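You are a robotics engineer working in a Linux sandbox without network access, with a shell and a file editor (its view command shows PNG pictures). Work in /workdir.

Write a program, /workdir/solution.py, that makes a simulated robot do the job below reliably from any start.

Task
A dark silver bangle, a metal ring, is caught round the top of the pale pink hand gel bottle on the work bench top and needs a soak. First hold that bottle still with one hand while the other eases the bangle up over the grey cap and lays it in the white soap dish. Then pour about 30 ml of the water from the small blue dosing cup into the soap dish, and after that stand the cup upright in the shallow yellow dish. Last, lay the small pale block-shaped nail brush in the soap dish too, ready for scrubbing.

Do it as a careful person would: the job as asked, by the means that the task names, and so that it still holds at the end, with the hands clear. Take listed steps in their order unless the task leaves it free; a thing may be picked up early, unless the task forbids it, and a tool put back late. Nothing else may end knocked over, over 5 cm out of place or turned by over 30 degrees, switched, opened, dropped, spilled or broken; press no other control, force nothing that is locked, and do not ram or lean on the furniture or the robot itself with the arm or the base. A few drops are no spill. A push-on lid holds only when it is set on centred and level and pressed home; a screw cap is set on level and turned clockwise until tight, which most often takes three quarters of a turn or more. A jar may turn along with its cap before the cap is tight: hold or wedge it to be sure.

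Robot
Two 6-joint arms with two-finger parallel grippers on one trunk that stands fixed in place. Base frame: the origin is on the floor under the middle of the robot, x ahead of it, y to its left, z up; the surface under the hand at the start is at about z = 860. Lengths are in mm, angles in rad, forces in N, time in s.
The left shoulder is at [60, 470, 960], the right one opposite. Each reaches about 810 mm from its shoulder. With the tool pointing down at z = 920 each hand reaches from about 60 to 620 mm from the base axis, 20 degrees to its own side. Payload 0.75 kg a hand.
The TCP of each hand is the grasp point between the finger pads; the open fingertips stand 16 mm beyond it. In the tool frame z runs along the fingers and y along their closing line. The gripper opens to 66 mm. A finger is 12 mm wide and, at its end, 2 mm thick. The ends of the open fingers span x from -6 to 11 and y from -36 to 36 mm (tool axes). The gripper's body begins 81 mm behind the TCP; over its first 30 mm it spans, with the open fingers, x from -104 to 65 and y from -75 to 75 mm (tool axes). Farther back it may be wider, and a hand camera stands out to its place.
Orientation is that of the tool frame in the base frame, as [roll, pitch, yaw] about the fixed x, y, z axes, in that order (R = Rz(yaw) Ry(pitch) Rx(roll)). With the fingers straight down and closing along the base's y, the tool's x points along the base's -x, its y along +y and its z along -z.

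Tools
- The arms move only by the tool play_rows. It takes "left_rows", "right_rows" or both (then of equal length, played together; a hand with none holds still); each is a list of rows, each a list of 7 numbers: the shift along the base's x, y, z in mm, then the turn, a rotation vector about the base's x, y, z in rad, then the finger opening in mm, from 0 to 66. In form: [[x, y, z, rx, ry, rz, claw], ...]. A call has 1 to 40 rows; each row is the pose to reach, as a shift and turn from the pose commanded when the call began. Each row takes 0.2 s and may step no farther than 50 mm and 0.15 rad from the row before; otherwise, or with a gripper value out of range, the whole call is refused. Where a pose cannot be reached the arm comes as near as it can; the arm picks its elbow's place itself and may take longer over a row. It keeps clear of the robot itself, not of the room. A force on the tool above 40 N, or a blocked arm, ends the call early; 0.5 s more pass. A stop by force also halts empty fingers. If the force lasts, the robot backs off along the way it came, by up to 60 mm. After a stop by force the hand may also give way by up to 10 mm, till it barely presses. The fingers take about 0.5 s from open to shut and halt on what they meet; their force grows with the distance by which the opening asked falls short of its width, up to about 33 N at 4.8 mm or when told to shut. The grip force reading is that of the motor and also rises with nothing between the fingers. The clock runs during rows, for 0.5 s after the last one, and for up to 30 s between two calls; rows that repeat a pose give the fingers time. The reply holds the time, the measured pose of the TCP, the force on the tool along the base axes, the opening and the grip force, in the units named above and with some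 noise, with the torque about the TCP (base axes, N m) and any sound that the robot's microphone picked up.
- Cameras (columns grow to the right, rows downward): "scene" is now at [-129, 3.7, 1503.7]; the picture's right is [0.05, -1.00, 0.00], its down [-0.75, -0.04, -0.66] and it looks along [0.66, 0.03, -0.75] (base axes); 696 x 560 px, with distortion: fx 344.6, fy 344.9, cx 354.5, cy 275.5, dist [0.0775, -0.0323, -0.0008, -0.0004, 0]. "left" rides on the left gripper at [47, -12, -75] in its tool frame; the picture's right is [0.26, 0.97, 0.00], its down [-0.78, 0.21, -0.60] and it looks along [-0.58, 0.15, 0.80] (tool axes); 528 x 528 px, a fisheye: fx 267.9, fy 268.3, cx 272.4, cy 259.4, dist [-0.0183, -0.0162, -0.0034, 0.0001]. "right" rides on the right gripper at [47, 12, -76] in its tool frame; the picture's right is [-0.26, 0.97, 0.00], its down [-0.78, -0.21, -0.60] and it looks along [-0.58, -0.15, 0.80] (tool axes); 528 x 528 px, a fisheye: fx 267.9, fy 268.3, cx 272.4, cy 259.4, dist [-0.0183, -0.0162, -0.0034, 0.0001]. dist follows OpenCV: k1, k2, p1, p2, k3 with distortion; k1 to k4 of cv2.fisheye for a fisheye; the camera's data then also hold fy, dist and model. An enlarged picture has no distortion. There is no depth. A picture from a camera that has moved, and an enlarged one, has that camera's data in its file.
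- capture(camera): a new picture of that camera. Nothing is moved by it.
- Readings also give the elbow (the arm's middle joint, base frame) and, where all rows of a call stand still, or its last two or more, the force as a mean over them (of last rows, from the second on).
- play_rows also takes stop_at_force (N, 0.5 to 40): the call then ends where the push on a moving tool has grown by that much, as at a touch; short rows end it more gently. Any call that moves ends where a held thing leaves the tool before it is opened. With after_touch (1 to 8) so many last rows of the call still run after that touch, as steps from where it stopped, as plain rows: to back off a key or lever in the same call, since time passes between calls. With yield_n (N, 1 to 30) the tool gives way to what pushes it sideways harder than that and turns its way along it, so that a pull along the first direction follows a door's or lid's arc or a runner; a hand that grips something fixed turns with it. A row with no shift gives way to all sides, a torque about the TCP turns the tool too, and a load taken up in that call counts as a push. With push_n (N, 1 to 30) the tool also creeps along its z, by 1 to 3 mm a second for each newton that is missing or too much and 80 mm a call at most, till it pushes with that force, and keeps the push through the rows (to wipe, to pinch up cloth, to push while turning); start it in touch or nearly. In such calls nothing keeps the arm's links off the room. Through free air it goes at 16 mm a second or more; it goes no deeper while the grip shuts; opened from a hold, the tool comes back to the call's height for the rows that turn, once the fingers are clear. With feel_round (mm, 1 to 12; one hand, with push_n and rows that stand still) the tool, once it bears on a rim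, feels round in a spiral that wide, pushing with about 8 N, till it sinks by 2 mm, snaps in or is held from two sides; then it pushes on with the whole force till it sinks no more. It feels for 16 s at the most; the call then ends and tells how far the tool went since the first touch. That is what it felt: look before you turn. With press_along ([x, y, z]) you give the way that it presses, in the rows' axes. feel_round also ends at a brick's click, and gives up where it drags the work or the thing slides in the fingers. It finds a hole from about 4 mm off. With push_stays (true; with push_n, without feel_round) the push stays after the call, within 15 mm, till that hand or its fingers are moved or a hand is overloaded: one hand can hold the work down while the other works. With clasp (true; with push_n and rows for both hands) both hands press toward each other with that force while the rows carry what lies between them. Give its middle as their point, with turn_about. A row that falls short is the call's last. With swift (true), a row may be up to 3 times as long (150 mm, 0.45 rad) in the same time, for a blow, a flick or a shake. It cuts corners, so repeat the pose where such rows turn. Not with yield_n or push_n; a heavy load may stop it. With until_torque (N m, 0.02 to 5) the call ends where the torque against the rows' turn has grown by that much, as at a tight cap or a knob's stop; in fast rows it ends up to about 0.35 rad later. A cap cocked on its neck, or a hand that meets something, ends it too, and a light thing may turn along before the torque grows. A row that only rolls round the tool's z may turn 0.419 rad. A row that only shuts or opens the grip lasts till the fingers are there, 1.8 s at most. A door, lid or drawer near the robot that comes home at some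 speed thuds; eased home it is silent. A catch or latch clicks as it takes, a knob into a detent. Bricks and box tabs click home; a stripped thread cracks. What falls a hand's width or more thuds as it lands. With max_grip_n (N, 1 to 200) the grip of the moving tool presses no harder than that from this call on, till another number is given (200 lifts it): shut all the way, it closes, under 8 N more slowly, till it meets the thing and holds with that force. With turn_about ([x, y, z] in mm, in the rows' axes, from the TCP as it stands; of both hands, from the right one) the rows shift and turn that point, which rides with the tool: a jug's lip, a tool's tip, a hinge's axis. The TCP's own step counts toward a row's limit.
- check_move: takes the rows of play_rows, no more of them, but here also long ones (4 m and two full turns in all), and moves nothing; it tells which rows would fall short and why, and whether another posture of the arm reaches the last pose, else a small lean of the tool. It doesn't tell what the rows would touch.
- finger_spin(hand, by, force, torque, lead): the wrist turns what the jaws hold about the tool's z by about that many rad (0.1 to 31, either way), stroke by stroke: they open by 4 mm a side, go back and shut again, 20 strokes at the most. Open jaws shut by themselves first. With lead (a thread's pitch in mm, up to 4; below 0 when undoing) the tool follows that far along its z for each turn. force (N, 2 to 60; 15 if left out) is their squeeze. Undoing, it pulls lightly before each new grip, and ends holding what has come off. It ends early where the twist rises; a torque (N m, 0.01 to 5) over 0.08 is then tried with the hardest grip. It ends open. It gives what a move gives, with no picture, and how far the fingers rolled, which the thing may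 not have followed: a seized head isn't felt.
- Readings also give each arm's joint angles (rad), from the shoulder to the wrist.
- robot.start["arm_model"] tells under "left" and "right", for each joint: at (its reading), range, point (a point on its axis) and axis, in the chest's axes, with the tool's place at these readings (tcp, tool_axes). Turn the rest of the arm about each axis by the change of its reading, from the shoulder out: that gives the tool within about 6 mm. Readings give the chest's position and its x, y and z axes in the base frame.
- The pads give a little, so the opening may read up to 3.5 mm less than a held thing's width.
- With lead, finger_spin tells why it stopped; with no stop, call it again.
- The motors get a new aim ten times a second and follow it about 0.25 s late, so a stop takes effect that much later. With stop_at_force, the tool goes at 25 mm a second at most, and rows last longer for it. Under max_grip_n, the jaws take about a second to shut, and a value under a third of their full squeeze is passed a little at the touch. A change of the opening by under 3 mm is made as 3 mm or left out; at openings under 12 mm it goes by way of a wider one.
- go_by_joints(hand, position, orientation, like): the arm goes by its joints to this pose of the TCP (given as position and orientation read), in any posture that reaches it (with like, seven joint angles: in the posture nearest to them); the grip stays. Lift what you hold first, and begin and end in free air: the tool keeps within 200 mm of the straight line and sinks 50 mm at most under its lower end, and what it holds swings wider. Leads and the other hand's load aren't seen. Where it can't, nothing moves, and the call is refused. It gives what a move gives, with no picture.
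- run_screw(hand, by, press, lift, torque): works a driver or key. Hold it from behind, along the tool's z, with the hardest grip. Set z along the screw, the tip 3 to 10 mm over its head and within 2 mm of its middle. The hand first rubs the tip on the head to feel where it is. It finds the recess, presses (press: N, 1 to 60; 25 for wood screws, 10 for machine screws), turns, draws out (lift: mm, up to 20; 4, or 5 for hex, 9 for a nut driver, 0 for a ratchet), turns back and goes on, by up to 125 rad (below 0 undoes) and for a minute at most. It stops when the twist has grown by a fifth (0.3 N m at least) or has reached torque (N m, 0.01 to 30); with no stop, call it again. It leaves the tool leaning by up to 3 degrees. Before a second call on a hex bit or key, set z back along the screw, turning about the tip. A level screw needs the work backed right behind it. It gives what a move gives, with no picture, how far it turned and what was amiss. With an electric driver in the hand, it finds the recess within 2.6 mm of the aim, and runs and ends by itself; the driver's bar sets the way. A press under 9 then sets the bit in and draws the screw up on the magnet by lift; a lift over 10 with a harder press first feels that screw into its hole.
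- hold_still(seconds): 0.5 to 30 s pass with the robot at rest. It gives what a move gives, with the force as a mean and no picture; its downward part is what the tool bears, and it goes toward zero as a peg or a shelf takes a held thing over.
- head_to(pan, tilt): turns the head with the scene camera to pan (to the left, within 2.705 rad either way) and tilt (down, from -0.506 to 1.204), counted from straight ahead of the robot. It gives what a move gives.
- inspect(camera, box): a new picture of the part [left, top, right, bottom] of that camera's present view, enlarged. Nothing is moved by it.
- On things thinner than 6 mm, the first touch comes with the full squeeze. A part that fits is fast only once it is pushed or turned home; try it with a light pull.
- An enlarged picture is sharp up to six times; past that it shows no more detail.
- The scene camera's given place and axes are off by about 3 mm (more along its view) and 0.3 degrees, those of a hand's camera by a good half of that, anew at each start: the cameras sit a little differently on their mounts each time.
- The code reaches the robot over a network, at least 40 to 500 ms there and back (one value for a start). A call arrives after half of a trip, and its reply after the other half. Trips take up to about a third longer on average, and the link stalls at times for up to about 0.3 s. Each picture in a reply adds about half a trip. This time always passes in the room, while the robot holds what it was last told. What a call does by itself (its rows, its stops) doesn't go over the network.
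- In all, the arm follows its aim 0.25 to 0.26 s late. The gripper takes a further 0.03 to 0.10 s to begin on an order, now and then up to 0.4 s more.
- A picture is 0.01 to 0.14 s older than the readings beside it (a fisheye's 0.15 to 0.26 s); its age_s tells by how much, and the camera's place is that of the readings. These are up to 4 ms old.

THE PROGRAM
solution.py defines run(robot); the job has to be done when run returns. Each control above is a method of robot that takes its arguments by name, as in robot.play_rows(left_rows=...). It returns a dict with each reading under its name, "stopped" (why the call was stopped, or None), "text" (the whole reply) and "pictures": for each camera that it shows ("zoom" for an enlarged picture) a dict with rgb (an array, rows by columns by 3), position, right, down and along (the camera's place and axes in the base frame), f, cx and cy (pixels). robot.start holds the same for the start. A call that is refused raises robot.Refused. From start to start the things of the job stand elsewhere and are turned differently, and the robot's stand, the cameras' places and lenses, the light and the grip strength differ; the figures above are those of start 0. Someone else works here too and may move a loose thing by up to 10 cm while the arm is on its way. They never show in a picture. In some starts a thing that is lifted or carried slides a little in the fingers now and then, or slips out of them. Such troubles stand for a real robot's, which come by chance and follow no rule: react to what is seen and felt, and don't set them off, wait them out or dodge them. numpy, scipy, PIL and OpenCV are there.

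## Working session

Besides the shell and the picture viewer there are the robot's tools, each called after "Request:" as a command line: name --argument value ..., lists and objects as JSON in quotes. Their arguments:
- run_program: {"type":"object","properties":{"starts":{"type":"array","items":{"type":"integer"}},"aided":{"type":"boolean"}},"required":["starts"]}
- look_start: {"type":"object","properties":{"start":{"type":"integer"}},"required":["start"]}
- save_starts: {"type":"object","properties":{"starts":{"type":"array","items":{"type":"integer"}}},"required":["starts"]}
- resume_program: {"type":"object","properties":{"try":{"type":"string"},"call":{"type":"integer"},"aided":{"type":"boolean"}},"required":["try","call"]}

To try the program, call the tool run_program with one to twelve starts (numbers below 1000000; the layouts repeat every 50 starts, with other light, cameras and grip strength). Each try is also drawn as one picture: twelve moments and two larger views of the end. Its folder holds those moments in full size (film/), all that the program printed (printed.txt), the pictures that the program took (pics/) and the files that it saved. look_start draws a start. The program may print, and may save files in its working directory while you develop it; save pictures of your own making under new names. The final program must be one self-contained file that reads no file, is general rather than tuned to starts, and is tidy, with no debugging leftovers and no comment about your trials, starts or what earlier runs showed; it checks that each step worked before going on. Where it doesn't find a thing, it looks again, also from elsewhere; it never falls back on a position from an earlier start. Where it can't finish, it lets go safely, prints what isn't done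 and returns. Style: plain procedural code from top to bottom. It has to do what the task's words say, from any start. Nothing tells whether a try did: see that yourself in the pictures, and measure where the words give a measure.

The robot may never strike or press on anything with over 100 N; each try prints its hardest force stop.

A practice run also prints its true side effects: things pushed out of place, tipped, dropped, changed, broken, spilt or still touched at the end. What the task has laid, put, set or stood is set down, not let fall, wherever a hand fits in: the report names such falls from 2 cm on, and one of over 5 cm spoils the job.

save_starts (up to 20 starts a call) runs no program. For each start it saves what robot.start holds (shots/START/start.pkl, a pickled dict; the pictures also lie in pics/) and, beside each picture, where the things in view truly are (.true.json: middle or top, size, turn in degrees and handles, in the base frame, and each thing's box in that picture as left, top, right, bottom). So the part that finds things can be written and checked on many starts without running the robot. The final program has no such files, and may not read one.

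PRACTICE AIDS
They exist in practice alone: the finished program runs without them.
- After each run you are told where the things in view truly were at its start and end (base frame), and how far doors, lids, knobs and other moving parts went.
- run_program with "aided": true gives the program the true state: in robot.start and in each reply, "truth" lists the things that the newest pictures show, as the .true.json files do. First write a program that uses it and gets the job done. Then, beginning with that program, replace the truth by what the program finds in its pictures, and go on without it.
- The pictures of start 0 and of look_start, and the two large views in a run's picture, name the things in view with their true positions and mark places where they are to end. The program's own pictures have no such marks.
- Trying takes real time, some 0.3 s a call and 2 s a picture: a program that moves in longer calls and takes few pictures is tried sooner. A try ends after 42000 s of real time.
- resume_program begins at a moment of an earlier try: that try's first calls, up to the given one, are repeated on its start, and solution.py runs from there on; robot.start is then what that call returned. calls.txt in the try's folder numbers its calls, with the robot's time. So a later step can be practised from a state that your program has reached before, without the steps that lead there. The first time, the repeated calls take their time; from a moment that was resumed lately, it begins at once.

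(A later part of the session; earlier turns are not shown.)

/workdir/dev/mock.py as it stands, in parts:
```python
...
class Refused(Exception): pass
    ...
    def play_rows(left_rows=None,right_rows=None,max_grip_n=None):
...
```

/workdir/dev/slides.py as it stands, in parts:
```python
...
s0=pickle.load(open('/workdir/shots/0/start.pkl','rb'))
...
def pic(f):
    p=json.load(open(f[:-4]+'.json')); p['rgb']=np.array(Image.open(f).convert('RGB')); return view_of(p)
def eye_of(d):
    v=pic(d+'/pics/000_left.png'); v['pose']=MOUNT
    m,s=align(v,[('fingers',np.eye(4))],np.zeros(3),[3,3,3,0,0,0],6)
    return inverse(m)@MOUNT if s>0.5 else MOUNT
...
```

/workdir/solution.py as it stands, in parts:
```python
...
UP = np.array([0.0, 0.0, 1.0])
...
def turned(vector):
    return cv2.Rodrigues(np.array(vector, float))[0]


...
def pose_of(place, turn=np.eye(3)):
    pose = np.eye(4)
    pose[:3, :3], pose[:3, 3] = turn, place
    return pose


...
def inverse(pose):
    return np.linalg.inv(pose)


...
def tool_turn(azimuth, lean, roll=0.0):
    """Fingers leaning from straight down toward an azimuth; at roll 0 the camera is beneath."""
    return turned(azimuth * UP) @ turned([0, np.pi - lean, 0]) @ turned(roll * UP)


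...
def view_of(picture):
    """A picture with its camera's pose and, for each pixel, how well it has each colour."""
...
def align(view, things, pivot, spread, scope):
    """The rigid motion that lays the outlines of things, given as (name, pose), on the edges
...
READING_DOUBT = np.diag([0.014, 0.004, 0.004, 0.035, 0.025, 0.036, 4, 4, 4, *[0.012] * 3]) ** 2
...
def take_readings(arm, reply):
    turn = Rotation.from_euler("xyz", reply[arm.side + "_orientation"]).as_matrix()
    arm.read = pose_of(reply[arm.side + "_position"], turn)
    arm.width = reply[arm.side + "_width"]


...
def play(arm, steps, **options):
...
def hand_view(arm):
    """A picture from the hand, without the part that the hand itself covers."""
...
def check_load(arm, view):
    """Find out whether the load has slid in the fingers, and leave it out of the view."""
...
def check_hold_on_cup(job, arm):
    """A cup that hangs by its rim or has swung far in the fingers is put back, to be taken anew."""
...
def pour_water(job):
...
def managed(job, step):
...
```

Request:
run_program --starts '[617,732,735,736,738,739]' --aided true

```text
start 617: the program ran to its end; ended at 260 s after 120 calls; force stops 0; side effects: none; picture: runs/030_start617/film.png
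truly, at the start (base frame, mm): hand gel bottle middle [440.0, -150.0, 926.0], turned 90.0 degrees; silver bangle middle [440.0, -150.0, 955.0], turned 90.0 degrees; soap dish top [435.0, -17.0, 865.0], turned -91.0 degrees; dosing cup middle [456.0, 197.0, 888.0], turned 26.0 degrees; soap dish middle [435.0, -17.0, 883.0], turned -91.0 degrees; coin dish top [322.0, 81.0, 863.0], turned -98.0 degrees; nail brush middle [337.0, -113.0, 866.0], turned -26.0 degrees; hand gel bottle cap middle [440.0, -150.0, 988.0], turned 90.0 degrees; coin dish middle [322.0, 81.0, 870.0], turned -98.0 degrees; rechargeable battery middle [550.0, -170.0, 885.0], turned 90.0 degrees; rechargeable battery middle [550.0, -270.0, 885.0], turned 90.0 degrees; rechargeable battery middle [570.0, -220.0, 885.0], turned 90.0 degrees; rechargeable battery middle [570.0, -120.0, 885.0], turned 90.0 degrees; rechargeable battery middle [570.0, -320.0, 885.0], turned 90.0 degrees; measuring jug middle [600.0, 100.0, 932.0], turned -170.0 degrees; folded glasses middle [560.0, 290.0, 881.0], turned -98.0 degrees
truly, at the end (base frame, mm): hand gel bottle middle [442.0, -149.0, 927.0], turned 90.0 degrees; silver bangle middle [436.0, -17.0, 872.0], turned 59.0 degrees; soap dish top [435.0, -17.0, 865.0], turned -91.0 degrees; dosing cup middle [322.0, 82.0, 892.0], turned 6.0 degrees; soap dish middle [435.0, -17.0, 883.0], turned -91.0 degrees; coin dish top [322.0, 81.0, 863.0], turned -98.0 degrees; nail brush middle [435.0, -17.0, 883.0], turned 9.0 degrees; alarm test button middle [603.0, -412.0, 937.0], slid to -0.0 (shut 0.0, open 3.0); refill pot middle [580.0, -560.0, 900.0], turned 90.0 degrees; hand gel bottle cap middle [442.0, -149.0, 989.0], turned 90.0 degrees; alarm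 battery cover middle [657.0, -489.0, 965.0], turned to 165.0 degrees (shut 0.0, open 165.0); carbon monoxide alarm middle [601.0, -431.0, 899.0], turned -100.0 degrees; travel pot middle [560.0, -645.0, 892.0], turned 90.0 degrees; rechargeable battery middle [570.0, -320.0, 885.0], turned 90.0 degrees; folded glasses middle [560.0, 290.0, 881.0], turned -98.0 degrees; rechargeable battery middle [550.0, -270.0, 885.0], turned 90.0 degrees
truly, parts that move: alarm test button slides from 0 (shut) to 3 (open) mm: -0 at the start, -0 to -0 on the way, -0 at the end; alarm battery cover turns from 0 (shut) to 165 (open) degrees: 165 at the start, 165 to 165 on the way, 165 at the end; dental drawer slides from 0 (shut) to 350 (open) mm: 0 at the start, 0 to 0 on the way, 0 at the end; alarm battery contact slides from 0 (shut) to 2 (open) mm: -0 at the start, -0 to -0 on the way, -0 at the end; ultrasonic start button slides from 0 (shut) to 3 (open) mm: -0 at the start, -0 to -0 on the way, -0 at the end; pegs drawer slides from 0 (shut) to 350 (open) mm: 0 at the start, 0 to 0 on the way, 0 at the end; tester probe arm turns from 0 (shut) to 105 (open) degrees: 100 at the start, 100 to 100 on the way, 100 at the end
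0 INJECT ('none',)
256 Done, with 28 ml poured.

start 732: the program ran to its end; ended at 331 s after 141 calls; force stops 0; side effects: none; picture: runs/030_start732/film.png
truly, at the start (base frame, mm): hand gel bottle middle [390.0, -150.0, 926.0], turned 90.0 degrees; silver bangle middle [390.0, -150.0, 955.0], turned 90.0 degrees; soap dish top [397.0, -41.0, 865.0], turned -9.0 degrees; dosing cup middle [374.0, 185.0, 888.0], turned 80.0 degrees; soap dish middle [397.0, -41.0, 883.0], turned -9.0 degrees; coin dish top [260.0, 90.0, 863.0], turned 3.0 degrees; nail brush middle [319.0, -131.0, 866.0], turned -10.0 degrees; hand gel bottle cap middle [390.0, -150.0, 988.0], turned 90.0 degrees; coin dish middle [260.0, 90.0, 870.0], turned 3.0 degrees; rechargeable battery middle [500.0, -170.0, 885.0], turned 90.0 degrees; measuring jug middle [550.0, 100.0, 932.0], turned -170.0 degrees; rechargeable battery middle [520.0, -120.0, 885.0], turned 90.0 degrees; rechargeable battery middle [520.0, -220.0, 885.0], turned 90.0 degrees; rechargeable battery middle [500.0, -270.0, 885.0], turned 90.0 degrees; rechargeable battery middle [520.0, -320.0, 885.0], turned 90.0 degrees; folded glasses middle [510.0, 290.0, 881.0], turned -98.0 degrees
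truly, at the end (base frame, mm): hand gel bottle middle [391.0, -149.0, 927.0], turned 90.0 degrees; silver bangle middle [397.0, -40.0, 872.0], turned 104.0 degrees; soap dish top [397.0, -41.0, 865.0], turned -9.0 degrees; dosing cup middle [260.0, 91.0, 892.0], turned 19.0 degrees; soap dish middle [397.0, -41.0, 883.0], turned -9.0 degrees; coin dish top [260.0, 90.0, 863.0], turned 3.0 degrees; nail brush middle [397.0, -44.0, 883.0], turned -9.0 degrees; alarm test button middle [553.0, -412.0, 937.0], slid to -0.0 (shut 0.0, open 3.0); refill pot middle [530.0, -560.0, 900.0], turned 90.0 degrees; alarm battery cover middle [607.0, -489.0, 965.0], turned to 165.0 degrees (shut 0.0, open 165.0); carbon monoxide alarm middle [551.0, -431.0, 899.0], turned -100.0 degrees; travel pot middle [510.0, -645.0, 892.0], turned 90.0 degrees; rechargeable battery middle [520.0, -320.0, 885.0], turned 90.0 degrees; hand gel bottle cap middle [391.0, -149.0, 989.0], turned 90.0 degrees; folded glasses middle [510.0, 290.0, 881.0], turned -98.0 degrees; rechargeable battery middle [500.0, -270.0, 885.0], turned 90.0 degrees
truly, parts that move: alarm test button slides from 0 (shut) to 3 (open) mm: -0 at the start, -0 to -0 on the way, -0 at the end; alarm battery cover turns from 0 (shut) to 165 (open) degrees: 165 at the start, 165 to 165 on the way, 165 at the end; dental drawer slides from 0 (shut) to 350 (open) mm: 0 at the start, 0 to 0 on the way, 0 at the end; ultrasonic start button slides from 0 (shut) to 3 (open) mm: -0 at the start, -0 to -0 on the way, -0 at the end; tester probe arm turns from 0 (shut) to 105 (open) degrees: 100 at the start, 100 to 100 on the way, 100 at the end
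0 INJECT ('slid', 20, -10)
151 Setback: the cup has slid in the fingers
329 Done, with 30 ml poured.

start 735: the program ran to its end; ended at 356 s after 142 calls; force stops 0; side effects: none; picture: runs/030_start735/film.png
truly, at the start (base frame, mm): hand gel bottle middle [440.0, -200.0, 926.0], turned 90.0 degrees; silver bangle middle [440.0, -200.0, 955.0], turned 90.0 degrees; soap dish top [440.0, -30.0, 865.0], turned 90.0 degrees; dosing cup middle [437.0, 148.0, 888.0], turned -168.0 degrees; soap dish middle [440.0, -30.0, 883.0], turned 90.0 degrees; coin dish top [308.0, 45.0, 863.0], turned -145.0 degrees; nail brush middle [322.0, -120.0, 866.0], turned 170.0 degrees; hand gel bottle cap middle [440.0, -200.0, 988.0], turned 90.0 degrees; coin dish middle [308.0, 45.0, 870.0], turned -145.0 degrees; rechargeable battery middle [550.0, -220.0, 885.0], turned 90.0 degrees; measuring jug middle [600.0, 50.0, 932.0], turned -170.0 degrees; rechargeable battery middle [570.0, -170.0, 885.0], turned 90.0 degrees; rechargeable battery middle [570.0, -270.0, 885.0], turned 90.0 degrees; rechargeable battery middle [550.0, -320.0, 885.0], turned 90.0 degrees; folded glasses middle [560.0, 240.0, 881.0], turned -98.0 degrees; rechargeable battery middle [570.0, -370.0, 885.0], turned 90.0 degrees
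truly, at the end (base frame, mm): hand gel bottle middle [443.0, -199.0, 927.0], turned 90.0 degrees; silver bangle middle [439.0, -31.0, 872.0], turned 92.0 degrees; soap dish top [440.0, -30.0, 865.0], turned 90.0 degrees; dosing cup middle [307.0, 46.0, 892.0], turned 135.0 degrees; soap dish middle [440.0, -30.0, 883.0], turned 90.0 degrees; coin dish top [308.0, 45.0, 863.0], turned -145.0 degrees; nail brush middle [443.0, -29.0, 883.0], turned 154.0 degrees; hand gel bottle cap middle [443.0, -199.0, 989.0], turned 90.0 degrees; alarm test button middle [603.0, -462.0, 937.0], slid to -0.0 (shut 0.0, open 3.0); rechargeable battery middle [570.0, -370.0, 885.0], turned 90.0 degrees; carbon monoxide alarm middle [602.0, -480.0, 899.0], turned -100.0 degrees; rechargeable battery middle [550.0, -320.0, 885.0], turned 90.0 degrees; refill pot middle [580.0, -610.0, 900.0], turned 90.0 degrees; alarm battery cover middle [657.0, -538.0, 965.0], turned to 165.0 degrees (shut 0.0, open 165.0); travel pot middle [560.0, -695.0, 892.0], turned 90.0 degrees; rechargeable battery middle [570.0, -270.0, 885.0], turned 90.0 degrees
truly, parts that move: alarm test button slides from 0 (shut) to 3 (open) mm: -0 at the start, -0 to -0 on the way, -0 at the end; alarm battery cover turns from 0 (shut) to 165 (open) degrees: 165 at the start, 165 to 165 on the way, 165 at the end; dental drawer slides from 0 (shut) to 350 (open) mm: 0 at the start, 0 to 0 on the way, 0 at the end; ultrasonic start button slides from 0 (shut) to 3 (open) mm: -0 at the start, -0 to -0 on the way, -0 at the end; ultrasonic cleaner lid turns from 0 (shut) to 105 (open) degrees: -0 at the start, -0 to -0 on the way, -0 at the end
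0 INJECT ('slid', 19, 8)
161 Setback: the cup has slid in the fingers
353 Done, with 29 ml poured.

start 736: the program ran to its end; ended at 368 s after 157 calls; force stops 0; side effects: none; picture: runs/030_start736/film.png
truly, at the start (base frame, mm): hand gel bottle middle [390.0, -100.0, 926.0], turned 90.0 degrees; silver bangle middle [390.0, -100.0, 955.0], turned 90.0 degrees; soap dish top [377.0, 61.0, 865.0], turned 79.0 degrees; dosing cup middle [422.0, 315.0, 888.0], turned 148.0 degrees; soap dish middle [377.0, 61.0, 883.0], turned 79.0 degrees; coin dish top [243.0, 179.0, 863.0], turned -126.0 degrees; nail brush middle [264.0, 48.0, 866.0], turned 180.0 degrees; hand gel bottle cap middle [390.0, -100.0, 988.0], turned 90.0 degrees; coin dish middle [243.0, 179.0, 870.0], turned -126.0 degrees; folded glasses middle [510.0, 340.0, 881.0], turned -98.0 degrees; measuring jug middle [550.0, 150.0, 932.0], turned -170.0 degrees; rechargeable battery middle [500.0, -120.0, 885.0], turned 90.0 degrees; rechargeable battery middle [520.0, -70.0, 885.0], turned 90.0 degrees; rechargeable battery middle [520.0, -170.0, 885.0], turned 90.0 degrees; rechargeable battery middle [500.0, -220.0, 885.0], turned 90.0 degrees; gum shield middle [613.0, 256.0, 867.0], turned 110.0 degrees
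truly, at the end (base frame, mm): hand gel bottle middle [393.0, -99.0, 927.0], turned 90.0 degrees; silver bangle middle [376.0, 57.0, 872.0], turned 42.0 degrees; soap dish top [377.0, 61.0, 865.0], turned 79.0 degrees; dosing cup middle [244.0, 178.0, 892.0], turned 68.0 degrees; soap dish middle [377.0, 61.0, 883.0], turned 79.0 degrees; coin dish top [245.0, 178.0, 863.0], turned -126.0 degrees; nail brush middle [377.0, 62.0, 883.0], turned 157.0 degrees; refill pot middle [530.0, -510.0, 900.0], turned 90.0 degrees; alarm test button middle [553.0, -362.0, 937.0], slid to -0.0 (shut 0.0, open 3.0); travel pot middle [510.0, -595.0, 892.0], turned 90.0 degrees; alarm battery cover middle [607.0, -439.0, 965.0], turned to 165.0 degrees (shut 0.0, open 165.0); folded glasses middle [510.0, 340.0, 881.0], turned -98.0 degrees; carbon monoxide alarm middle [551.0, -381.0, 899.0], turned -100.0 degrees; soda cup middle [520.0, -690.0, 900.0], turned 90.0 degrees; rechargeable battery middle [520.0, -270.0, 885.0], turned 90.0 degrees; coin dish middle [245.0, 178.0, 870.0], turned -126.0 degrees
truly, parts that move: alarm test button slides from 0 (shut) to 3 (open) mm: -0 at the start, -0 to -0 on the way, -0 at the end; alarm battery cover turns from 0 (shut) to 165 (open) degrees: 165 at the start, 165 to 165 on the way, 165 at the end; tester contact slides from 0 (shut) to 2 (open) mm: -0 at the start, -0 to -0 on the way, -0 at the end; dental drawer slides from 0 (shut) to 350 (open) mm: 0 at the start, 0 to 0 on the way, 0 at the end; alarm battery contact slides from 0 (shut) to 2 (open) mm: -0 at the start, -0 to -0 on the way, -0 at the end; ultrasonic start button slides from 0 (shut) to 3 (open) mm: -0 at the start, -0 to -0 on the way, -0 at the end;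 pegs drawer slides from 0 (shut) to 350 (open) mm: 0 at the start, 0 to 0 on the way, 0 at the end; ultrasonic cleaner lid turns from 0 (shut) to 105 (open) degrees: -0 at the start, -0 to -0 on the way, -0 at the end
0 INJECT ('slid', 16, 0)
144 Setback: the cup has slid in the fingers
280 Setback: the left hand does not see the brush where it was
365 Done, with 30 ml poured.

start 738: the program ran to its end; ended at 296 s after 142 calls; force stops 0; side effects: none; picture: runs/030_start738/film.png
truly, at the start (base frame, mm): hand gel bottle middle [490.0, -150.0, 926.0], turned 90.0 degrees; silver bangle middle [490.0, -150.0, 955.0], turned 90.0 degrees; soap dish top [457.0, 30.0, 865.0], turned -94.0 degrees; dosing cup middle [508.0, 261.0, 888.0], turned 99.0 degrees; soap dish middle [457.0, 30.0, 883.0], turned -94.0 degrees; coin dish top [379.0, 265.0, 863.0], turned -26.0 degrees; nail brush middle [397.0, -86.0, 866.0], turned -54.0 degrees; coin dish middle [379.0, 265.0, 870.0], turned -26.0 degrees; soda cup middle [620.0, -740.0, 900.0], turned 90.0 degrees; travel pot middle [610.0, -645.0, 892.0], turned 90.0 degrees; refill pot middle [630.0, -560.0, 900.0], turned 90.0 degrees; hand gel bottle cap middle [490.0, -150.0, 988.0], turned 90.0 degrees; kitchen scale middle [655.0, -920.0, 869.0], turned 0.0 degrees; alarm battery cover middle [707.0, -489.0, 965.0], turned to 165.0 degrees (shut 0.0, open 165.0)
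truly, at the end (base frame, mm): hand gel bottle middle [492.0, -149.0, 927.0], turned 90.0 degrees; silver bangle middle [458.0, 31.0, 872.0], turned 102.0 degrees; soap dish top [457.0, 30.0, 865.0], turned -94.0 degrees; dosing cup middle [378.0, 266.0, 892.0], turned 87.0 degrees; soap dish middle [457.0, 30.0, 883.0], turned -94.0 degrees; coin dish top [379.0, 265.0, 863.0], turned -26.0 degrees; nail brush middle [456.0, 33.0, 876.0], turned -47.0 degrees; coin dish middle [379.0, 265.0, 870.0], turned -26.0 degrees; hand gel bottle cap middle [492.0, -149.0, 989.0], turned 90.0 degrees; alarm test button middle [653.0, -412.0, 937.0], slid to -0.0 (shut 0.0, open 3.0); refill pot middle [630.0, -560.0, 900.0], turned 90.0 degrees; travel pot middle [610.0, -645.0, 892.0], turned 90.0 degrees; carbon monoxide alarm middle [651.0, -431.0, 899.0], turned -100.0 degrees
truly, parts that move: alarm battery cover turns from 0 (shut) to 165 (open) degrees: 165 at the start, 165 to 165 on the way, 165 at the end; alarm test button slides from 0 (shut) to 3 (open) mm: -0 at the start, -0 to -0 on the way, -0 at the end; tester probe arm turns from 0 (shut) to 105 (open) degrees: 100 at the start, 100 to 100 on the way, 100 at the end; dental drawer slides from 0 (shut) to 350 (open) mm: 0 at the start, 0 to 0 on the way, 0 at the end; ultrasonic start button slides from 0 (shut) to 3 (open) mm: -0 at the start, -0 to -0 on the way, -0 at the end; pegs drawer slides from 0 (shut) to 350 (open) mm: 0 at the start, 0 to 0 on the way, 0 at the end; ultrasonic cleaner lid turns from 0 (shut) to 105 (open) degrees: -0 at the start, -0 to -0 on the way, -0 at the end
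0 INJECT ('slid', 22, -4)
145 Setback: the cup has slid in the fingers
291 Done, with 29 ml poured.

start 739: the program ran to its end; ended at 299 s after 142 calls; force stops 0; side effects: none; picture: runs/030_start739/film.png
truly, at the start (base frame, mm): hand gel bottle middle [490.0, -150.0, 926.0], turned 90.0 degrees; silver bangle middle [490.0, -150.0, 955.0], turned 90.0 degrees; soap dish top [490.0, 20.0, 865.0], turned 90.0 degrees; dosing cup middle [503.0, 186.0, 888.0], turned -116.0 degrees; soap dish middle [490.0, 20.0, 883.0], turned 90.0 degrees; coin dish top [340.0, 50.0, 863.0], turned -87.0 degrees; nail brush middle [422.0, -114.0, 866.0], turned 40.0 degrees; coin dish middle [340.0, 50.0, 870.0], turned -87.0 degrees; hand gel bottle cap middle [490.0, -150.0, 988.0], turned 90.0 degrees; soda cup middle [620.0, -740.0, 900.0], turned 90.0 degrees; travel pot middle [610.0, -645.0, 892.0], turned 90.0 degrees; refill pot middle [630.0, -560.0, 900.0], turned 90.0 degrees; measuring jug middle [650.0, 100.0, 932.0], turned -170.0 degrees; kitchen scale middle [655.0, -920.0, 869.0], turned 0.0 degrees
truly, at the end (base frame, mm): hand gel bottle middle [492.0, -149.0, 927.0], turned 90.0 degrees; silver bangle middle [487.0, 22.0, 872.0], turned 93.0 degrees; soap dish top [489.0, 21.0, 865.0], turned 92.0 degrees; dosing cup middle [341.0, 49.0, 892.0], turned -179.0 degrees; soap dish middle [489.0, 21.0, 883.0], turned 92.0 degrees; coin dish top [340.0, 50.0, 863.0], turned -87.0 degrees; nail brush middle [486.0, 19.0, 878.0], turned 53.0 degrees; hand gel bottle cap middle [492.0, -149.0, 989.0], turned 90.0 degrees; alarm test button middle [653.0, -412.0, 937.0], slid to -0.0 (shut 0.0, open 3.0); refill pot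 middle [630.0, -560.0, 900.0], turned 90.0 degrees
truly, parts that move: alarm test button slides from 0 (shut) to 3 (open) mm: -0 at the start, -0 to -0 on the way, -0 at the end; alarm battery cover turns from 0 (shut) to 165 (open) degrees: 165 at the start, 165 to 165 on the way, 165 at the end; dental drawer slides from 0 (shut) to 350 (open) mm: 0 at the start, 0 to 0 on the way, 0 at the end; ultrasonic start button slides from 0 (shut) to 3 (open) mm: -0 at the start, -0 to -0 on the way, -0 at the end; ultrasonic cleaner lid turns from 0 (shut) to 105 (open) degrees: -0 at the start, -0 to -0 on the way, -0 at the end; pegs drawer slides from 0 (shut) to 350 (open) mm: 0 at the start, 0 to 0 on the way, 0 at the end
0 INJECT ('out',)
140 Setback: the cup has slipped out of the fingers
295 Done, with 28 ml poured.
```

```bash
cd /workdir; export OMP_NUM_THREADS=1 OPENBLAS_NUM_THREADS=1
for s in 732 738; do grep -E "INJECT|CUPHOLD|check_hold_on_cup|take_cup/check_load|HOLD.*take_cup" runs/030_start$s/log.txt | cut -c1-190 | head -9; done
grep -E "lay_brush" runs/030_start736/log.txt | grep -E "FIT.*look|plan|move.*take_brush" | cut -c1-190 | head -16; grep THINGS runs/030_start736/log.txt | tail -5 | cut -c1-220
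python - <<'EOF'
import sys; sys.path.insert(0,'/workdir/dev')
from slides import *
d='/workdir/runs/027_start617'; eye=eye_of(d)
_a=SimpleNamespace(side='right'); take_readings(_a,s0); MR=inverse(_a.read)@view_of(s0['pictures']['right'])['pose']
v=pic(d+'/pics/000_right.png'); v['pose']=MR; m,s=align(v,[('fingers',np.eye(4))],np.zeros(3),[3,3,3,0,0,0],6)
open('/workdir/dev/z_617.py','w').write('''

# ======================= development: go on from just after the lift of the cup
_M = %r
def run(robot):
    def arm_of(side, claw):
        arm = SimpleNamespace(robot=robot, side=side, claw=claw, error=np.zeros(12), doubt=READING_DOUBT, slack=np.zeros(6), load=None, hold=None, mount=np.array(_M[side][0]), eye=np.array(_M[side][1]))
        take_readings(arm, robot.start); return arm
    def at(x, y, z, yaw): return pose_of([x, y, z], turned(np.radians(yaw) * UP))
    job = SimpleNamespace(robot=robot, left=arm_of('left', 0), right=arm_of('right', 66), clutter=cKDTree(np.zeros((1, 3))), holder=None, laid={'bangle'}, filled=44.0, water=44.0, measured=True, attempt=0,
        things={'bottle': at(441, -148, 860, 0), 'bangle': at(434, -20, 872, 0), 'soap dish': at(435, -17, 860, -91), 'yellow dish': at(322, 81, 860, -98), 'brush': at(337, -113, 860, -26)}, lifted={'cup': at(456, 197, 860, 0), 'bangle': at(440, -150, 955, 0)})
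    arm = job.left; arm.error[6:9] = [2, 12.4, -0.3]; arm.load, arm.hold = 'cup', inverse(pose_of(38 * UP, tool_turn(0, 0.94)))
    def first(job):
        if not job.attempt:
            check_load(arm, hand_view(arm)); check_hold_on_cup(job, arm)
        pour_water(job)
    print(managed(job, first), managed(job, stand_cup), job.filled - job.water)
'''%{'left':(MOUNT.tolist(),eye.tolist()),'right':(MR.tolist(),(inverse(m)@MR).tolist())})
EOF
cat src/[a-y]_*.py dev/z_617.py dev/z_rec.py > solution.py; python -m py_compile solution.py; rm -rf __pycache__
```

```text
  0.0 #0 PRINT INJECT ('slid', 20, -10)
135.6 #60 INJECT wrong hold
137.5 #62 HOLD 40 pour_water/take_cup cup matches 0.15>0.73 d [18.9 -0.2  5.4] rot [-0.1 10.7  0.1] w 49.0
137.5 #62 CUPHOLD h 57.2 lean 64.7
146.2 #63 move pour_water/check_hold_on_cup/put l to [367.3 180.4  58.2] miss(tool) [-1.9 -0.2 -2.5] 0.4deg w 49.0 F [ 0.7 -2.8  6.8]
148.1 #64 CLAW pour_water/check_hold_on_cup/put/release l 53.5 None -> 53.9 grip 0.0
149.2 #65 CLAW pour_water/check_hold_on_cup/put/release l 65.0 None -> 65.0 grip 0.0
150.9 #66 move pour_water/check_hold_on_cup/put/release l to [342.9 226.2  83.8] miss(tool) [-1.9  1.2  1.6] 1.0deg w 65.0 F [11.6 -7.3 -7.9]
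184.7 #85 HOLD 54 pour_water/take_cup cup matches 0.58>0.77 d [ 1.7  1.2 -2.3] rot [3.  1.  2.7] w 46.1
  0.0 #0 PRINT INJECT ('slid', 22, -4)
130.9 #63 INJECT wrong hold
132.8 #65 HOLD 40 pour_water/take_cup cup matches 0.22>0.74 d [18.8  0.   9.7] rot [0.2 2.8 0.1] w 49.4
132.8 #65 CUPHOLD h 58.9 lean 53.8
141.8 #66 move pour_water/check_hold_on_cup/put l to [506.4 261.3  59.9] miss(tool) [-0.6 -2.3 -1.3] 0.3deg w 49.4 F [-0.9  1.4  2.9]
142.8 #67 CLAW pour_water/check_hold_on_cup/put/release l 53.9 None -> 54.3 grip 0.1
143.8 #68 CLAW pour_water/check_hold_on_cup/put/release l 65.4 None -> 65.5 grip 0.0
145.4 #69 move pour_water/check_hold_on_cup/put/release l to [472.4 291.2  92. ] miss(tool) [-4.1  2.7 -1.7] 0.7deg w 65.5 F [13.8 -4.  -4.5]
179.9 #90 HOLD 56 pour_water/take_cup cup matches 0.63>0.77 d [ 1.2  0.8 -2.1] rot [0.4 0.  0.9] w 46.3
259.8 #116 plan lay_brush/take_brush l width 24 az -0 lean 0
259.8 #116 plan lay_brush/take_brush/lookout l cost 0.2 az -0 lean 0 reach 557
276.3 #117 move lay_brush/take_brush/travel l to [268.5  49.  200. ] miss(tool) [ 1.2 -0.9  9.3] 1.8deg w 42.2 F [-7.4 18.4 -9.7]
276.3 #118 FIT 75 lay_brush/take_brush/look brush match 0.98 d [1.  0.3 0.3] rot [-1.  3. -0.] search 29
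279.9 #119 move lay_brush/take_brush l to [268.5  49.   51.2] miss(tool) [ 2.1  4.  -0.5] 0.7deg w 42.2 F [-0.1 -3.   6. ]
279.9 #120 FIT 76 lay_brush/take_brush/look brush match 0.02 d [ 4.5 -1.3 -0.9] rot [0.  0.2 0. ] search 23
289.5 #130 plan lay_brush/take_brush l width 24 az -7 lean 12
289.5 #130 plan lay_brush/take_brush/lookout l cost 1.7 az -7 lean 12 reach 553
308.3 #131 move lay_brush/take_brush/travel l to [295.3 146.5 250. ] miss(tool) [ 0.2 -0.5  4.9] 1.1deg w 42.2 F [-6.8 10.9 -6.1]
312.1 #132 move lay_brush/take_brush/travel l to [179.2 -35.1 200. ] miss(tool) [-4.5  0.6  5. ] 1.5deg w 42.2 F [-0.5 19.1 -7.1]
312.1 #133 FIT 94 lay_brush/take_brush/look brush match 0.98 d [-0.3  1.2  0.6] rot [ 0.6  2.1 -0.5] search 42
316.2 #134 move lay_brush/take_brush l to [244.9 -48.4  50.3] miss(tool) [ 0.5 -4.4  1.7] 0.4deg w 42.2 F [-6.1 20.2 -1.9]
316.2 #135 FIT 95 lay_brush/take_brush/look brush match 0.95 d [-3.4 -0.7 -4.2] rot [-0.3 -0.3 -0.2] search 27
318.6 #136 move lay_brush/take_brush/settle l to [244.9 -48.4  50.3] miss(tool) [ 1.9  0.1 -1. ] 0.5deg w 42.2 F [-0.7  2.2  3.7]
320.4 #137 move lay_brush/take_brush l to [252.2 -49.3  16.1] miss(tool) [-0.3 -1.3 -1.2] 0.4deg w 42.4 F [ 1.3 -9.4 11.1]
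324.3 #139 move lay_brush/take_brush l to [244.9 -48.4  50.3] miss(tool) [1.2 2.9 0.8] 0.3deg w 23.2 F [-0.2  0.6 -8. ]
259.8 #113 THINGS {'bottle': [391, -99, 0], 'soap dish': [380, 61, 0], 'yellow dish': [247, 179, 0], 'brush': [265, 49, 0], 'bangle': [380, 61, 12], 'cup': [247, 180, 3]}
259.8 #116 THINGS {'bottle': [391, -99, 0], 'soap dish': [379, 61, 0], 'yellow dish': [247, 179, 0], 'brush': [265, 49, 0], 'bangle': [380, 61, 12], 'cup': [247, 180, 3]}
289.5 #127 THINGS {'bottle': [391, -99, 0], 'soap dish': [379, 61, 0], 'yellow dish': [247, 179, 0], 'brush': [259, -50, 0], 'bangle': [380, 61, 12], 'cup': [247, 180, 3]}
289.5 #130 THINGS {'bottle': [391, -99, 0], 'soap dish': [380, 61, 0], 'yellow dish': [247, 179, 0], 'brush': [259, -50, 0], 'bangle': [380, 61, 12], 'cup': [247, 180, 3]}
365.1 #157 THINGS {'bottle': [391, -99, 0], 'soap dish': [379, 61, 0], 'yellow dish': [247, 179, 0], 'bangle': [380, 61, 12], 'cup': [247, 180, 3], 'brush': [379, 61, 16]}
```

Request:
resume_program --try "runs/027_start617" --call 63 --aided false

```text
start 617: the program ran to its end; ended at 210 s after 31 calls; force stops 0; side effects: none; picture: runs/031_start617/film.png
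truly, at the start (base frame, mm): hand gel bottle middle [440.0, -150.0, 926.0], turned 90.0 degrees; silver bangle middle [440.0, -150.0, 955.0], turned 90.0 degrees; soap dish top [435.0, -17.0, 865.0], turned -91.0 degrees; dosing cup middle [456.0, 197.0, 888.0], turned 26.0 degrees; soap dish middle [435.0, -17.0, 883.0], turned -91.0 degrees; coin dish top [322.0, 81.0, 863.0], turned -98.0 degrees; nail brush middle [337.0, -113.0, 866.0], turned -26.0 degrees; hand gel bottle cap middle [440.0, -150.0, 988.0], turned 90.0 degrees; coin dish middle [322.0, 81.0, 870.0], turned -98.0 degrees; rechargeable battery middle [550.0, -170.0, 885.0], turned 90.0 degrees; rechargeable battery middle [550.0, -270.0, 885.0], turned 90.0 degrees; rechargeable battery middle [570.0, -220.0, 885.0], turned 90.0 degrees; rechargeable battery middle [570.0, -120.0, 885.0], turned 90.0 degrees; rechargeable battery middle [570.0, -320.0, 885.0], turned 90.0 degrees; measuring jug middle [600.0, 100.0, 932.0], turned -170.0 degrees; folded glasses middle [560.0, 290.0, 881.0], turned -98.0 degrees
truly, at the end (base frame, mm): hand gel bottle middle [441.0, -148.0, 927.0], turned 90.0 degrees; silver bangle middle [434.0, -20.0, 872.0], turned 58.0 degrees; soap dish top [435.0, -17.0, 865.0], turned -91.0 degrees; dosing cup middle [322.0, 80.0, 892.0], turned 5.0 degrees; soap dish middle [435.0, -17.0, 883.0], turned -91.0 degrees; coin dish top [322.0, 81.0, 863.0], turned -98.0 degrees; nail brush middle [337.0, -113.0, 866.0], turned -26.0 degrees; alarm test button middle [603.0, -412.0, 937.0], slid to -0.0 (shut 0.0, open 3.0); refill pot middle [580.0, -560.0, 900.0], turned 90.0 degrees; hand gel bottle cap middle [441.0, -148.0, 989.0], turned 90.0 degrees; alarm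 battery cover middle [657.0, -489.0, 965.0], turned to 165.0 degrees (shut 0.0, open 165.0); carbon monoxide alarm middle [601.0, -431.0, 899.0], turned -100.0 degrees; travel pot middle [560.0, -645.0, 892.0], turned 90.0 degrees; rechargeable battery middle [570.0, -320.0, 885.0], turned 90.0 degrees; folded glasses middle [560.0, 290.0, 881.0], turned -98.0 degrees; rechargeable battery middle [550.0, -270.0, 885.0], turned 90.0 degrees
truly, parts that move: ultrasonic start button slides from 0 (shut) to 3 (open) mm: -0 at the start, -0 to -0 on the way, -0 at the end; dental drawer slides from 0 (shut) to 350 (open) mm: 0 at the start, 0 to 0 on the way, 0 at the end; alarm test button slides from 0 (shut) to 3 (open) mm: -0 at the start, -0 to -0 on the way, -0 at the end; alarm battery cover turns from 0 (shut) to 165 (open) degrees: 165 at the start, 165 to 165 on the way, 165 at the end
208 True True 28.1294336
```

```bash
cd /workdir; export OMP_NUM_THREADS=1 OPENBLAS_NUM_THREADS=1
cut -c1-200 runs/031_start617/log.txt | head -40; ls runs/031_start617/pics | grep -v json | tr '\n' ' '; sed -n 60,66p runs/031_start617/calls.txt
```

```text
  0.0 #1 HOLD 0 first cup matches 0.60>0.77 d [ 0.6 -0.7 -3.7] rot [ 0.8  0.2 -1.4] w 46.0
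  0.0 #1 plan first/pour_water/survey/park/rise l cost 0.0 az -59 lean 53 reach 408
136.0 #2 move first/pour_water/survey/park/rise l to [458.7 197.5 200. ] miss(tool) [-10.8  -0.   -2.7] 1.2deg w 46.0 F [-0.8 -1.6 -9.6]
140.0 #3 move first/pour_water/survey/park/travel l to [430. 420. 250.] miss(tool) [-5.6  1.2 -4.1] 0.9deg w 46.0 F [12.1 -1.7  2.4]
140.0 #4 FIT 1 first/pour_water/survey/unmoved bottle match 0.68 d [-1.   4.5 -0. ] rot [-0. -0. -0.] search 0
140.0 #5 FIT 2 first/pour_water/survey/find/seen_from_head/placed soap dish match 0.65 d [-7.5  3.4  0. ] rot [-0.  -0.  -1.3] search 27
140.0 #6 FIT 3 first/pour_water/survey/find/seen_from_head/placed yellow dish match 0.73 d [-5.7  3.4  0. ] rot [ 0.  -0.  -0.6] search 27
140.0 #6 FIT 4 first/pour_water/survey/unmoved brush match 0.98 d [-6.  6. -0.] rot [-0.   0.   0.2] search 0
140.0 #7 FIT 5 first/pour_water/survey/find/seen_from_head/placed brush match 0.89 d [-7.3  5.3 -0. ] rot [-0.  -0.  -0.3] search 27
140.0 #7 THINGS {'bottle': [441, -148, 0], 'bangle': [434, -20, 12], 'soap dish': [428, -14, 0], 'yellow dish': [316, 84, 0], 'brush': [330, -108, 0]}
140.0 #7 plan first/pour_water/pour/pouring l cost 3.0 az -43 lean 46 reach 492
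140.0 #7 plan first/pour_water/pour/lookout l cost 0.5 az -43 lean 46 reach 492
152.6 #8 move first/pour_water/pour/travel l to [377.9  16.5 200. ] miss(tool) [8.5 1.1 7.8] 1.2deg w 46.0 F [-9.  14.9 -5.3]
152.6 #9 HOLD 6 first/pour_water/pour/look cup matches 0.79>0.77 kept w 46.0
152.6 #9 FIT 7 first/pour_water/pour/look soap dish match 0.95 d [15.6 22.8 -8.3] rot [ 2.6 -1.9 -1.4] search 45
152.6 #9    err l [-8.7 -1.3  7.3] [-3.2  1.6  0.1] joints [ 0.8 -0.1 -0.1  1.8 -1.6  1.4] cart [0.3 9.1 3.7]
159.1 #10 move first/pour_water/pour l to [420.2 -26.1  99.6] miss(tool) [ 4.4 -0.2 -0. ] 0.6deg w 46.0 F [-9.5 14.9 -0.1]
159.1 #11 HOLD 8 first/pour_water/pour/look cup matches 0.81>0.83 kept w 46.0
159.1 #11 FIT 9 first/pour_water/pour/look soap dish match 0.94 d [ 2.8 -0.7  0.3] rot [-0.4  0.4  0.6] search 21
159.1 #11    err l [-11.6  -1.2   6.8] [-3.2  1.1  0.1] joints [ 1.  -0.1 -0.1  1.3 -1.7  1.6] cart [-2.2 10.7  3.2]
159.1 #11 plan first/pour_water/pour/pouring l cost 0.2 az -43 lean 46 reach 492
165.6 #12 move first/pour_water/pour l to [420.2 -26.1  87.6] miss(tool) [-2.5 -1.3  0. ] 2.0deg w 46.0 F [-9.  16.4 -1.4]
173.2 #13 move first/pour_water/pour l to [429.5 -15.4  77.5] miss(tool) [ 4.2  0.2 -0.1] 1.3deg w 46.0 F [ 10.4 -16.2  -2.4]
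178.2 #14 move first/pour_water/pour l to [420.2 -26.1  99.6] miss(tool) [-3.  -1.1 -1.9] 2.6deg w 46.0 F [-3.3  5.1 -8.3]
178.2 #14 plan first/pour_water/measure_held_water/rise l cost 0.0 az -45 lean 44 reach 536
180.2 #15 move first/pour_water/measure_held_water/rise l to [419.9 -27.4 200. ] miss(tool) [-0.2  0.8  6.2] 0.7deg w 46.0 F [-0.4  0.7 -8.8]
180.2 #15 plan first/pour_water/measure_held_water l cost 0.5 az -74 lean 64 reach 539
185.3 #16 move first/pour_water/measure_held_water/travel l to [290. 150. 240.] miss(tool) [-10.8   4.6  -8.5] 1.9deg w 46.0 F [10.2 -9.1  2.7]
185.3 #18 FIT 10 first/pour_water/measure_held_water cup match 0.93 d [ 4.1 -1.  -4.7] rot [-0.7 -3.1  1.7] search 27
185.3 #18 WATER 15.9 tilt 23.4
185.3 #18 plan stand_cup/standings l cost 1.5 az -76 lean 54 reach 332
185.3 #18 plan stand_cup/lookout l cost 0.7 az -76 lean 54 reach 332
190.1 #19 move stand_cup/travel l to [290.4 167.1 200. ] miss(tool) [3.2 0.2 0.8] 0.4deg w 46.0 F [ 0.3 -0.7  3.5]
190.1 #20 HOLD 11 stand_cup/look cup matches 0.78>0.80 kept w 46.0
190.1 #20 FIT 12 stand_cup/look yellow dish match 0.99 d [-7.1  3.   0.8] rot [ 0.3  2.3 -0.5] search 34
190.1 #20    err l [0.4 3.3 6.4] [-2.1 -0.5  2. ] joints [ 0.9 -0.1 -0.1  1.6 -2.   0.6] cart [-1.3  9.   1. ]
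194.9 #21 move stand_cup l to [317.5  81.3  74.8] miss(tool) [ 1.6 -1.6 -2.6] 0.4deg w 46.0 F [-6.6 10.7  2.2]
194.9 #22 HOLD 13 stand_cup/look cup matches 0.70>0.77 kept w 46.0
194.9 #22 FIT 14 stand_cup/look yellow dish match 0.98 d [ 1.6 -1.8  1.4] rot [-0.4  1.1 -0.3] search 22
194.9 #22    err l [-1.6  8.1  0.4] [-0.3 -0.6  2.8] joints [ 0.8 -0.1 -0.   1.7 -2.4  0.3] cart [-4.4 10.1  0.1]
084_left.png 088_scene.png 089_zoom.png 090_zoom.png 091_zoom.png 094_left.png 096_left.png 104_scene.png 105_zoom.png 107_left.png 109_left.png 117_scene.png 118_zoom.png 119_zoom.png 60 125.9 s capture
61 128.8 s play_rows
62 131.0 s play_rows
63 132.8 s play_rows
64 132.8 s capture
65 136.0 s play_rows
66 140.0 s play_rows
```

Request:
resume_program --try "runs/027_start617" --call 64 --aided false

```text
start 617: the program ran to its end; ended at 211 s after 31 calls; force stops 0; side effects: none; picture: runs/032_start617/film.png
truly, at the start (base frame, mm): hand gel bottle middle [440.0, -150.0, 926.0], turned 90.0 degrees; silver bangle middle [440.0, -150.0, 955.0], turned 90.0 degrees; soap dish top [435.0, -17.0, 865.0], turned -91.0 degrees; dosing cup middle [456.0, 197.0, 888.0], turned 26.0 degrees; soap dish middle [435.0, -17.0, 883.0], turned -91.0 degrees; coin dish top [322.0, 81.0, 863.0], turned -98.0 degrees; nail brush middle [337.0, -113.0, 866.0], turned -26.0 degrees; hand gel bottle cap middle [440.0, -150.0, 988.0], turned 90.0 degrees; coin dish middle [322.0, 81.0, 870.0], turned -98.0 degrees; rechargeable battery middle [550.0, -170.0, 885.0], turned 90.0 degrees; rechargeable battery middle [550.0, -270.0, 885.0], turned 90.0 degrees; rechargeable battery middle [570.0, -220.0, 885.0], turned 90.0 degrees; rechargeable battery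 middle [570.0, -120.0, 885.0], turned 90.0 degrees; rechargeable battery middle [570.0, -320.0, 885.0], turned 90.0 degrees; measuring jug middle [600.0, 100.0, 932.0], turned -170.0 degrees; folded glasses middle [560.0, 290.0, 881.0], turned -98.0 degrees
truly, at the end (base frame, mm): hand gel bottle middle [441.0, -148.0, 927.0], turned 90.0 degrees; silver bangle middle [434.0, -20.0, 872.0], turned 58.0 degrees; soap dish top [435.0, -17.0, 865.0], turned -91.0 degrees; dosing cup middle [321.0, 79.0, 892.0], turned 8.0 degrees; soap dish middle [435.0, -17.0, 883.0], turned -91.0 degrees; coin dish top [322.0, 81.0, 863.0], turned -98.0 degrees; nail brush middle [337.0, -113.0, 866.0], turned -26.0 degrees; alarm test button middle [603.0, -412.0, 937.0], slid to -0.0 (shut 0.0, open 3.0); refill pot middle [580.0, -560.0, 900.0], turned 90.0 degrees; hand gel bottle cap middle [441.0, -148.0, 989.0], turned 90.0 degrees; alarm battery cover middle [657.0, -489.0, 965.0], turned to 165.0 degrees (shut 0.0, open 165.0); carbon monoxide alarm middle [601.0, -431.0, 899.0], turned -100.0 degrees; travel pot middle [560.0, -645.0, 892.0], turned 90.0 degrees; rechargeable battery middle [570.0, -320.0, 885.0], turned 90.0 degrees; folded glasses middle [560.0, 290.0, 881.0], turned -98.0 degrees; rechargeable battery middle [550.0, -270.0, 885.0], turned 90.0 degrees
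truly, parts that move: ultrasonic start button slides from 0 (shut) to 3 (open) mm: -0 at the start, -0 to -0 on the way, -0 at the end; dental drawer slides from 0 (shut) to 350 (open) mm: 0 at the start, 0 to 0 on the way, 0 at the end; alarm test button slides from 0 (shut) to 3 (open) mm: -0 at the start, -0 to -0 on the way, -0 at the end; alarm battery cover turns from 0 (shut) to 165 (open) degrees: 165 at the start, 165 to 165 on the way, 165 at the end
209 True True 29.8386944
```

```bash
cd /workdir
cat > dev/z_stop.py <<'EOF'


# ======================= development: a stop with a load in the fingers
def run(robot):
    arm = SimpleNamespace(robot=robot, side='left', claw=0, error=np.zeros(12), doubt=READING_DOUBT, slack=np.zeros(6), load='cup', hold=None)
    take_readings(arm, robot.play_rows(left_rows=[[0, 0, 0, 0, 0, 0, 0]]))
    try: play(arm, [[0, 0, -4 * k, 0, 0, 0] for k in range(1, 14)], stop_at_force=3)
    except Setback as s: print('Setback', s)
    print(arm.load, arm.width, arm.read[:3, 3])
EOF
cat src/[a-y]_*.py dev/z_stop.py > solution.py
```

```text
(no output)
```

Request:
resume_program --try "runs/027_start617" --call 64 --aided false

```text
start 617: the program ran to its end; ended at 137 s after 3 calls; force stops 0; side effects: dosecup is still touched; picture: runs/033_start617/film.png
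truly, at the start (base frame, mm): hand gel bottle middle [440.0, -150.0, 926.0], turned 90.0 degrees; silver bangle middle [440.0, -150.0, 955.0], turned 90.0 degrees; soap dish top [435.0, -17.0, 865.0], turned -91.0 degrees; dosing cup middle [456.0, 197.0, 888.0], turned 26.0 degrees; soap dish middle [435.0, -17.0, 883.0], turned -91.0 degrees; coin dish top [322.0, 81.0, 863.0], turned -98.0 degrees; nail brush middle [337.0, -113.0, 866.0], turned -26.0 degrees; hand gel bottle cap middle [440.0, -150.0, 988.0], turned 90.0 degrees; coin dish middle [322.0, 81.0, 870.0], turned -98.0 degrees; rechargeable battery middle [550.0, -170.0, 885.0], turned 90.0 degrees; rechargeable battery middle [550.0, -270.0, 885.0], turned 90.0 degrees; rechargeable battery middle [570.0, -220.0, 885.0], turned 90.0 degrees; rechargeable battery middle [570.0, -120.0, 885.0], turned 90.0 degrees; rechargeable battery middle [570.0, -320.0, 885.0], turned 90.0 degrees; measuring jug middle [600.0, 100.0, 932.0], turned -170.0 degrees; folded glasses middle [560.0, 290.0, 881.0], turned -98.0 degrees
truly, at the end (base frame, mm): hand gel bottle middle [441.0, -148.0, 927.0], turned 90.0 degrees; silver bangle middle [434.0, -20.0, 872.0], turned 58.0 degrees; soap dish top [435.0, -17.0, 865.0], turned -91.0 degrees; dosing cup middle [460.0, 195.0, 920.0], turned 27.0 degrees; soap dish middle [435.0, -17.0, 883.0], turned -91.0 degrees; coin dish top [322.0, 81.0, 863.0], turned -98.0 degrees; nail brush middle [337.0, -113.0, 866.0], turned -26.0 degrees; folded glasses middle [560.0, 290.0, 881.0], turned -98.0 degrees; measuring jug middle [600.0, 100.0, 932.0], turned -170.0 degrees; coin dish middle [322.0, 81.0, 870.0], turned -98.0 degrees; gum shield middle [663.0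, 206.0, 867.0], turned 110.0 degrees; ultrasonic start button middle [747.0, 220.0, 910.0], slid to -0.0 (shut 0.0, open 3.0); rechargeable battery middle [570.0, -120.0, 885.0], turned 90.0 degrees; hand gel bottle cap middle [441.0, -148.0, 989.0], turned 90.0 degrees; comb middle [660.0, -100.0, 862.0], turned -92.0 degrees; ultrasonic cleaner middle [830.0, 270.0, 920.0], turned -90.0 degrees
truly, parts that move: ultrasonic start button slides from 0 (shut) to 3 (open) mm: -0 at the start, -0 to -0 on the way, -0 at the end; dental drawer slides from 0 (shut) to 350 (open) mm: 0 at the start, 0 to 0 on the way, 0 at the end
Setback the left arm was stopped: stopped in row 4 (left hand): the force on the tool changed by as much as was asked; the commanded pose now lies on the row's line, as far along as the tool got
cup 46.0 [460.  183.3 928.9]
```

```bash
cd /workdir; cat dev/build.sh; dev/build.sh; wc -l solution.py; tail -n 60 solution.py; python -c "import ast;ast.parse(open('solution.py').read());print('ok')"
```

```text
#!/bin/bash
cd /workdir; cat src/[a-y]_*.py > solution.py; [ "$1" = rec ] && cat dev/z_rec.py >> solution.py; python -m py_compile solution.py && wc -l solution.py; rm -rf __pycache__
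1556 solution.py
1556 solution.py

def lay_brush(job):
    survey(job, "soap dish", "brush")
    if not carrier(job) and not lies_in(job, "brush", "soap dish", 35):
        take_brush(job)
    if carrier(job):
        lay_in_soap_dish(job, carrier(job))
        survey(job, "soap dish", "brush")
    if not lies_in(job, "brush", "soap dish", 35):
        raise Setback("the brush does not lie in the soap dish")


# ---------------------------------------------------------------- the job

STEPS = [("laying the bangle in the soap dish", soak_bangle),
         ("pouring the water", pour_water),
         ("standing the cup in the yellow dish", stand_cup),
         ("laying the brush in the soap dish", lay_brush)]


def step_back(job):
    """Draw empty hands out from among the things, and look at the bench again."""
    for arm in (job.left, job.right):
        if not arm.load and arm is not job.holder and tool_of(arm)[2, 3] < BENCH + 150:
            release(job, arm, max(arm.claw, arm.width + 12), 45)
    survey(job)


def managed(job, step):
    for job.attempt in range(5):
        try:
            if job.attempt:
                step_back(job)
            step(job)
            return True
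        except (Setback, job.robot.Refused) as trouble:
            print(f"Setback: {trouble}")
    return False


def give_up(job):
    """Set a load down, and take the hands away."""
    if carrier(job):
        set_down(job, carrier(job))
    let_go_of_bottle(job)
    for arm in (job.left, job.right):
        park(job, arm)


def run(robot):
    job = SimpleNamespace(robot=robot, left=new_arm(robot, "left"), right=new_arm(robot, "right"),
                          things={}, clutter=cKDTree(np.zeros((1, 3))), holder=None, lifted={},
                          laid=set(), filled=None, water=None, measured=True, attempt=0)
    robot.head_to(pan=0.05, tilt=0.85)
    for number, (_, step) in enumerate(STEPS):
        if not managed(job, step):
            managed(job, give_up)
            print("Not done:", "; ".join(what for what, _ in STEPS[number:]))
            return
    print(f"Done, with {job.filled - job.water:.0f} ml poured.")
ok
```

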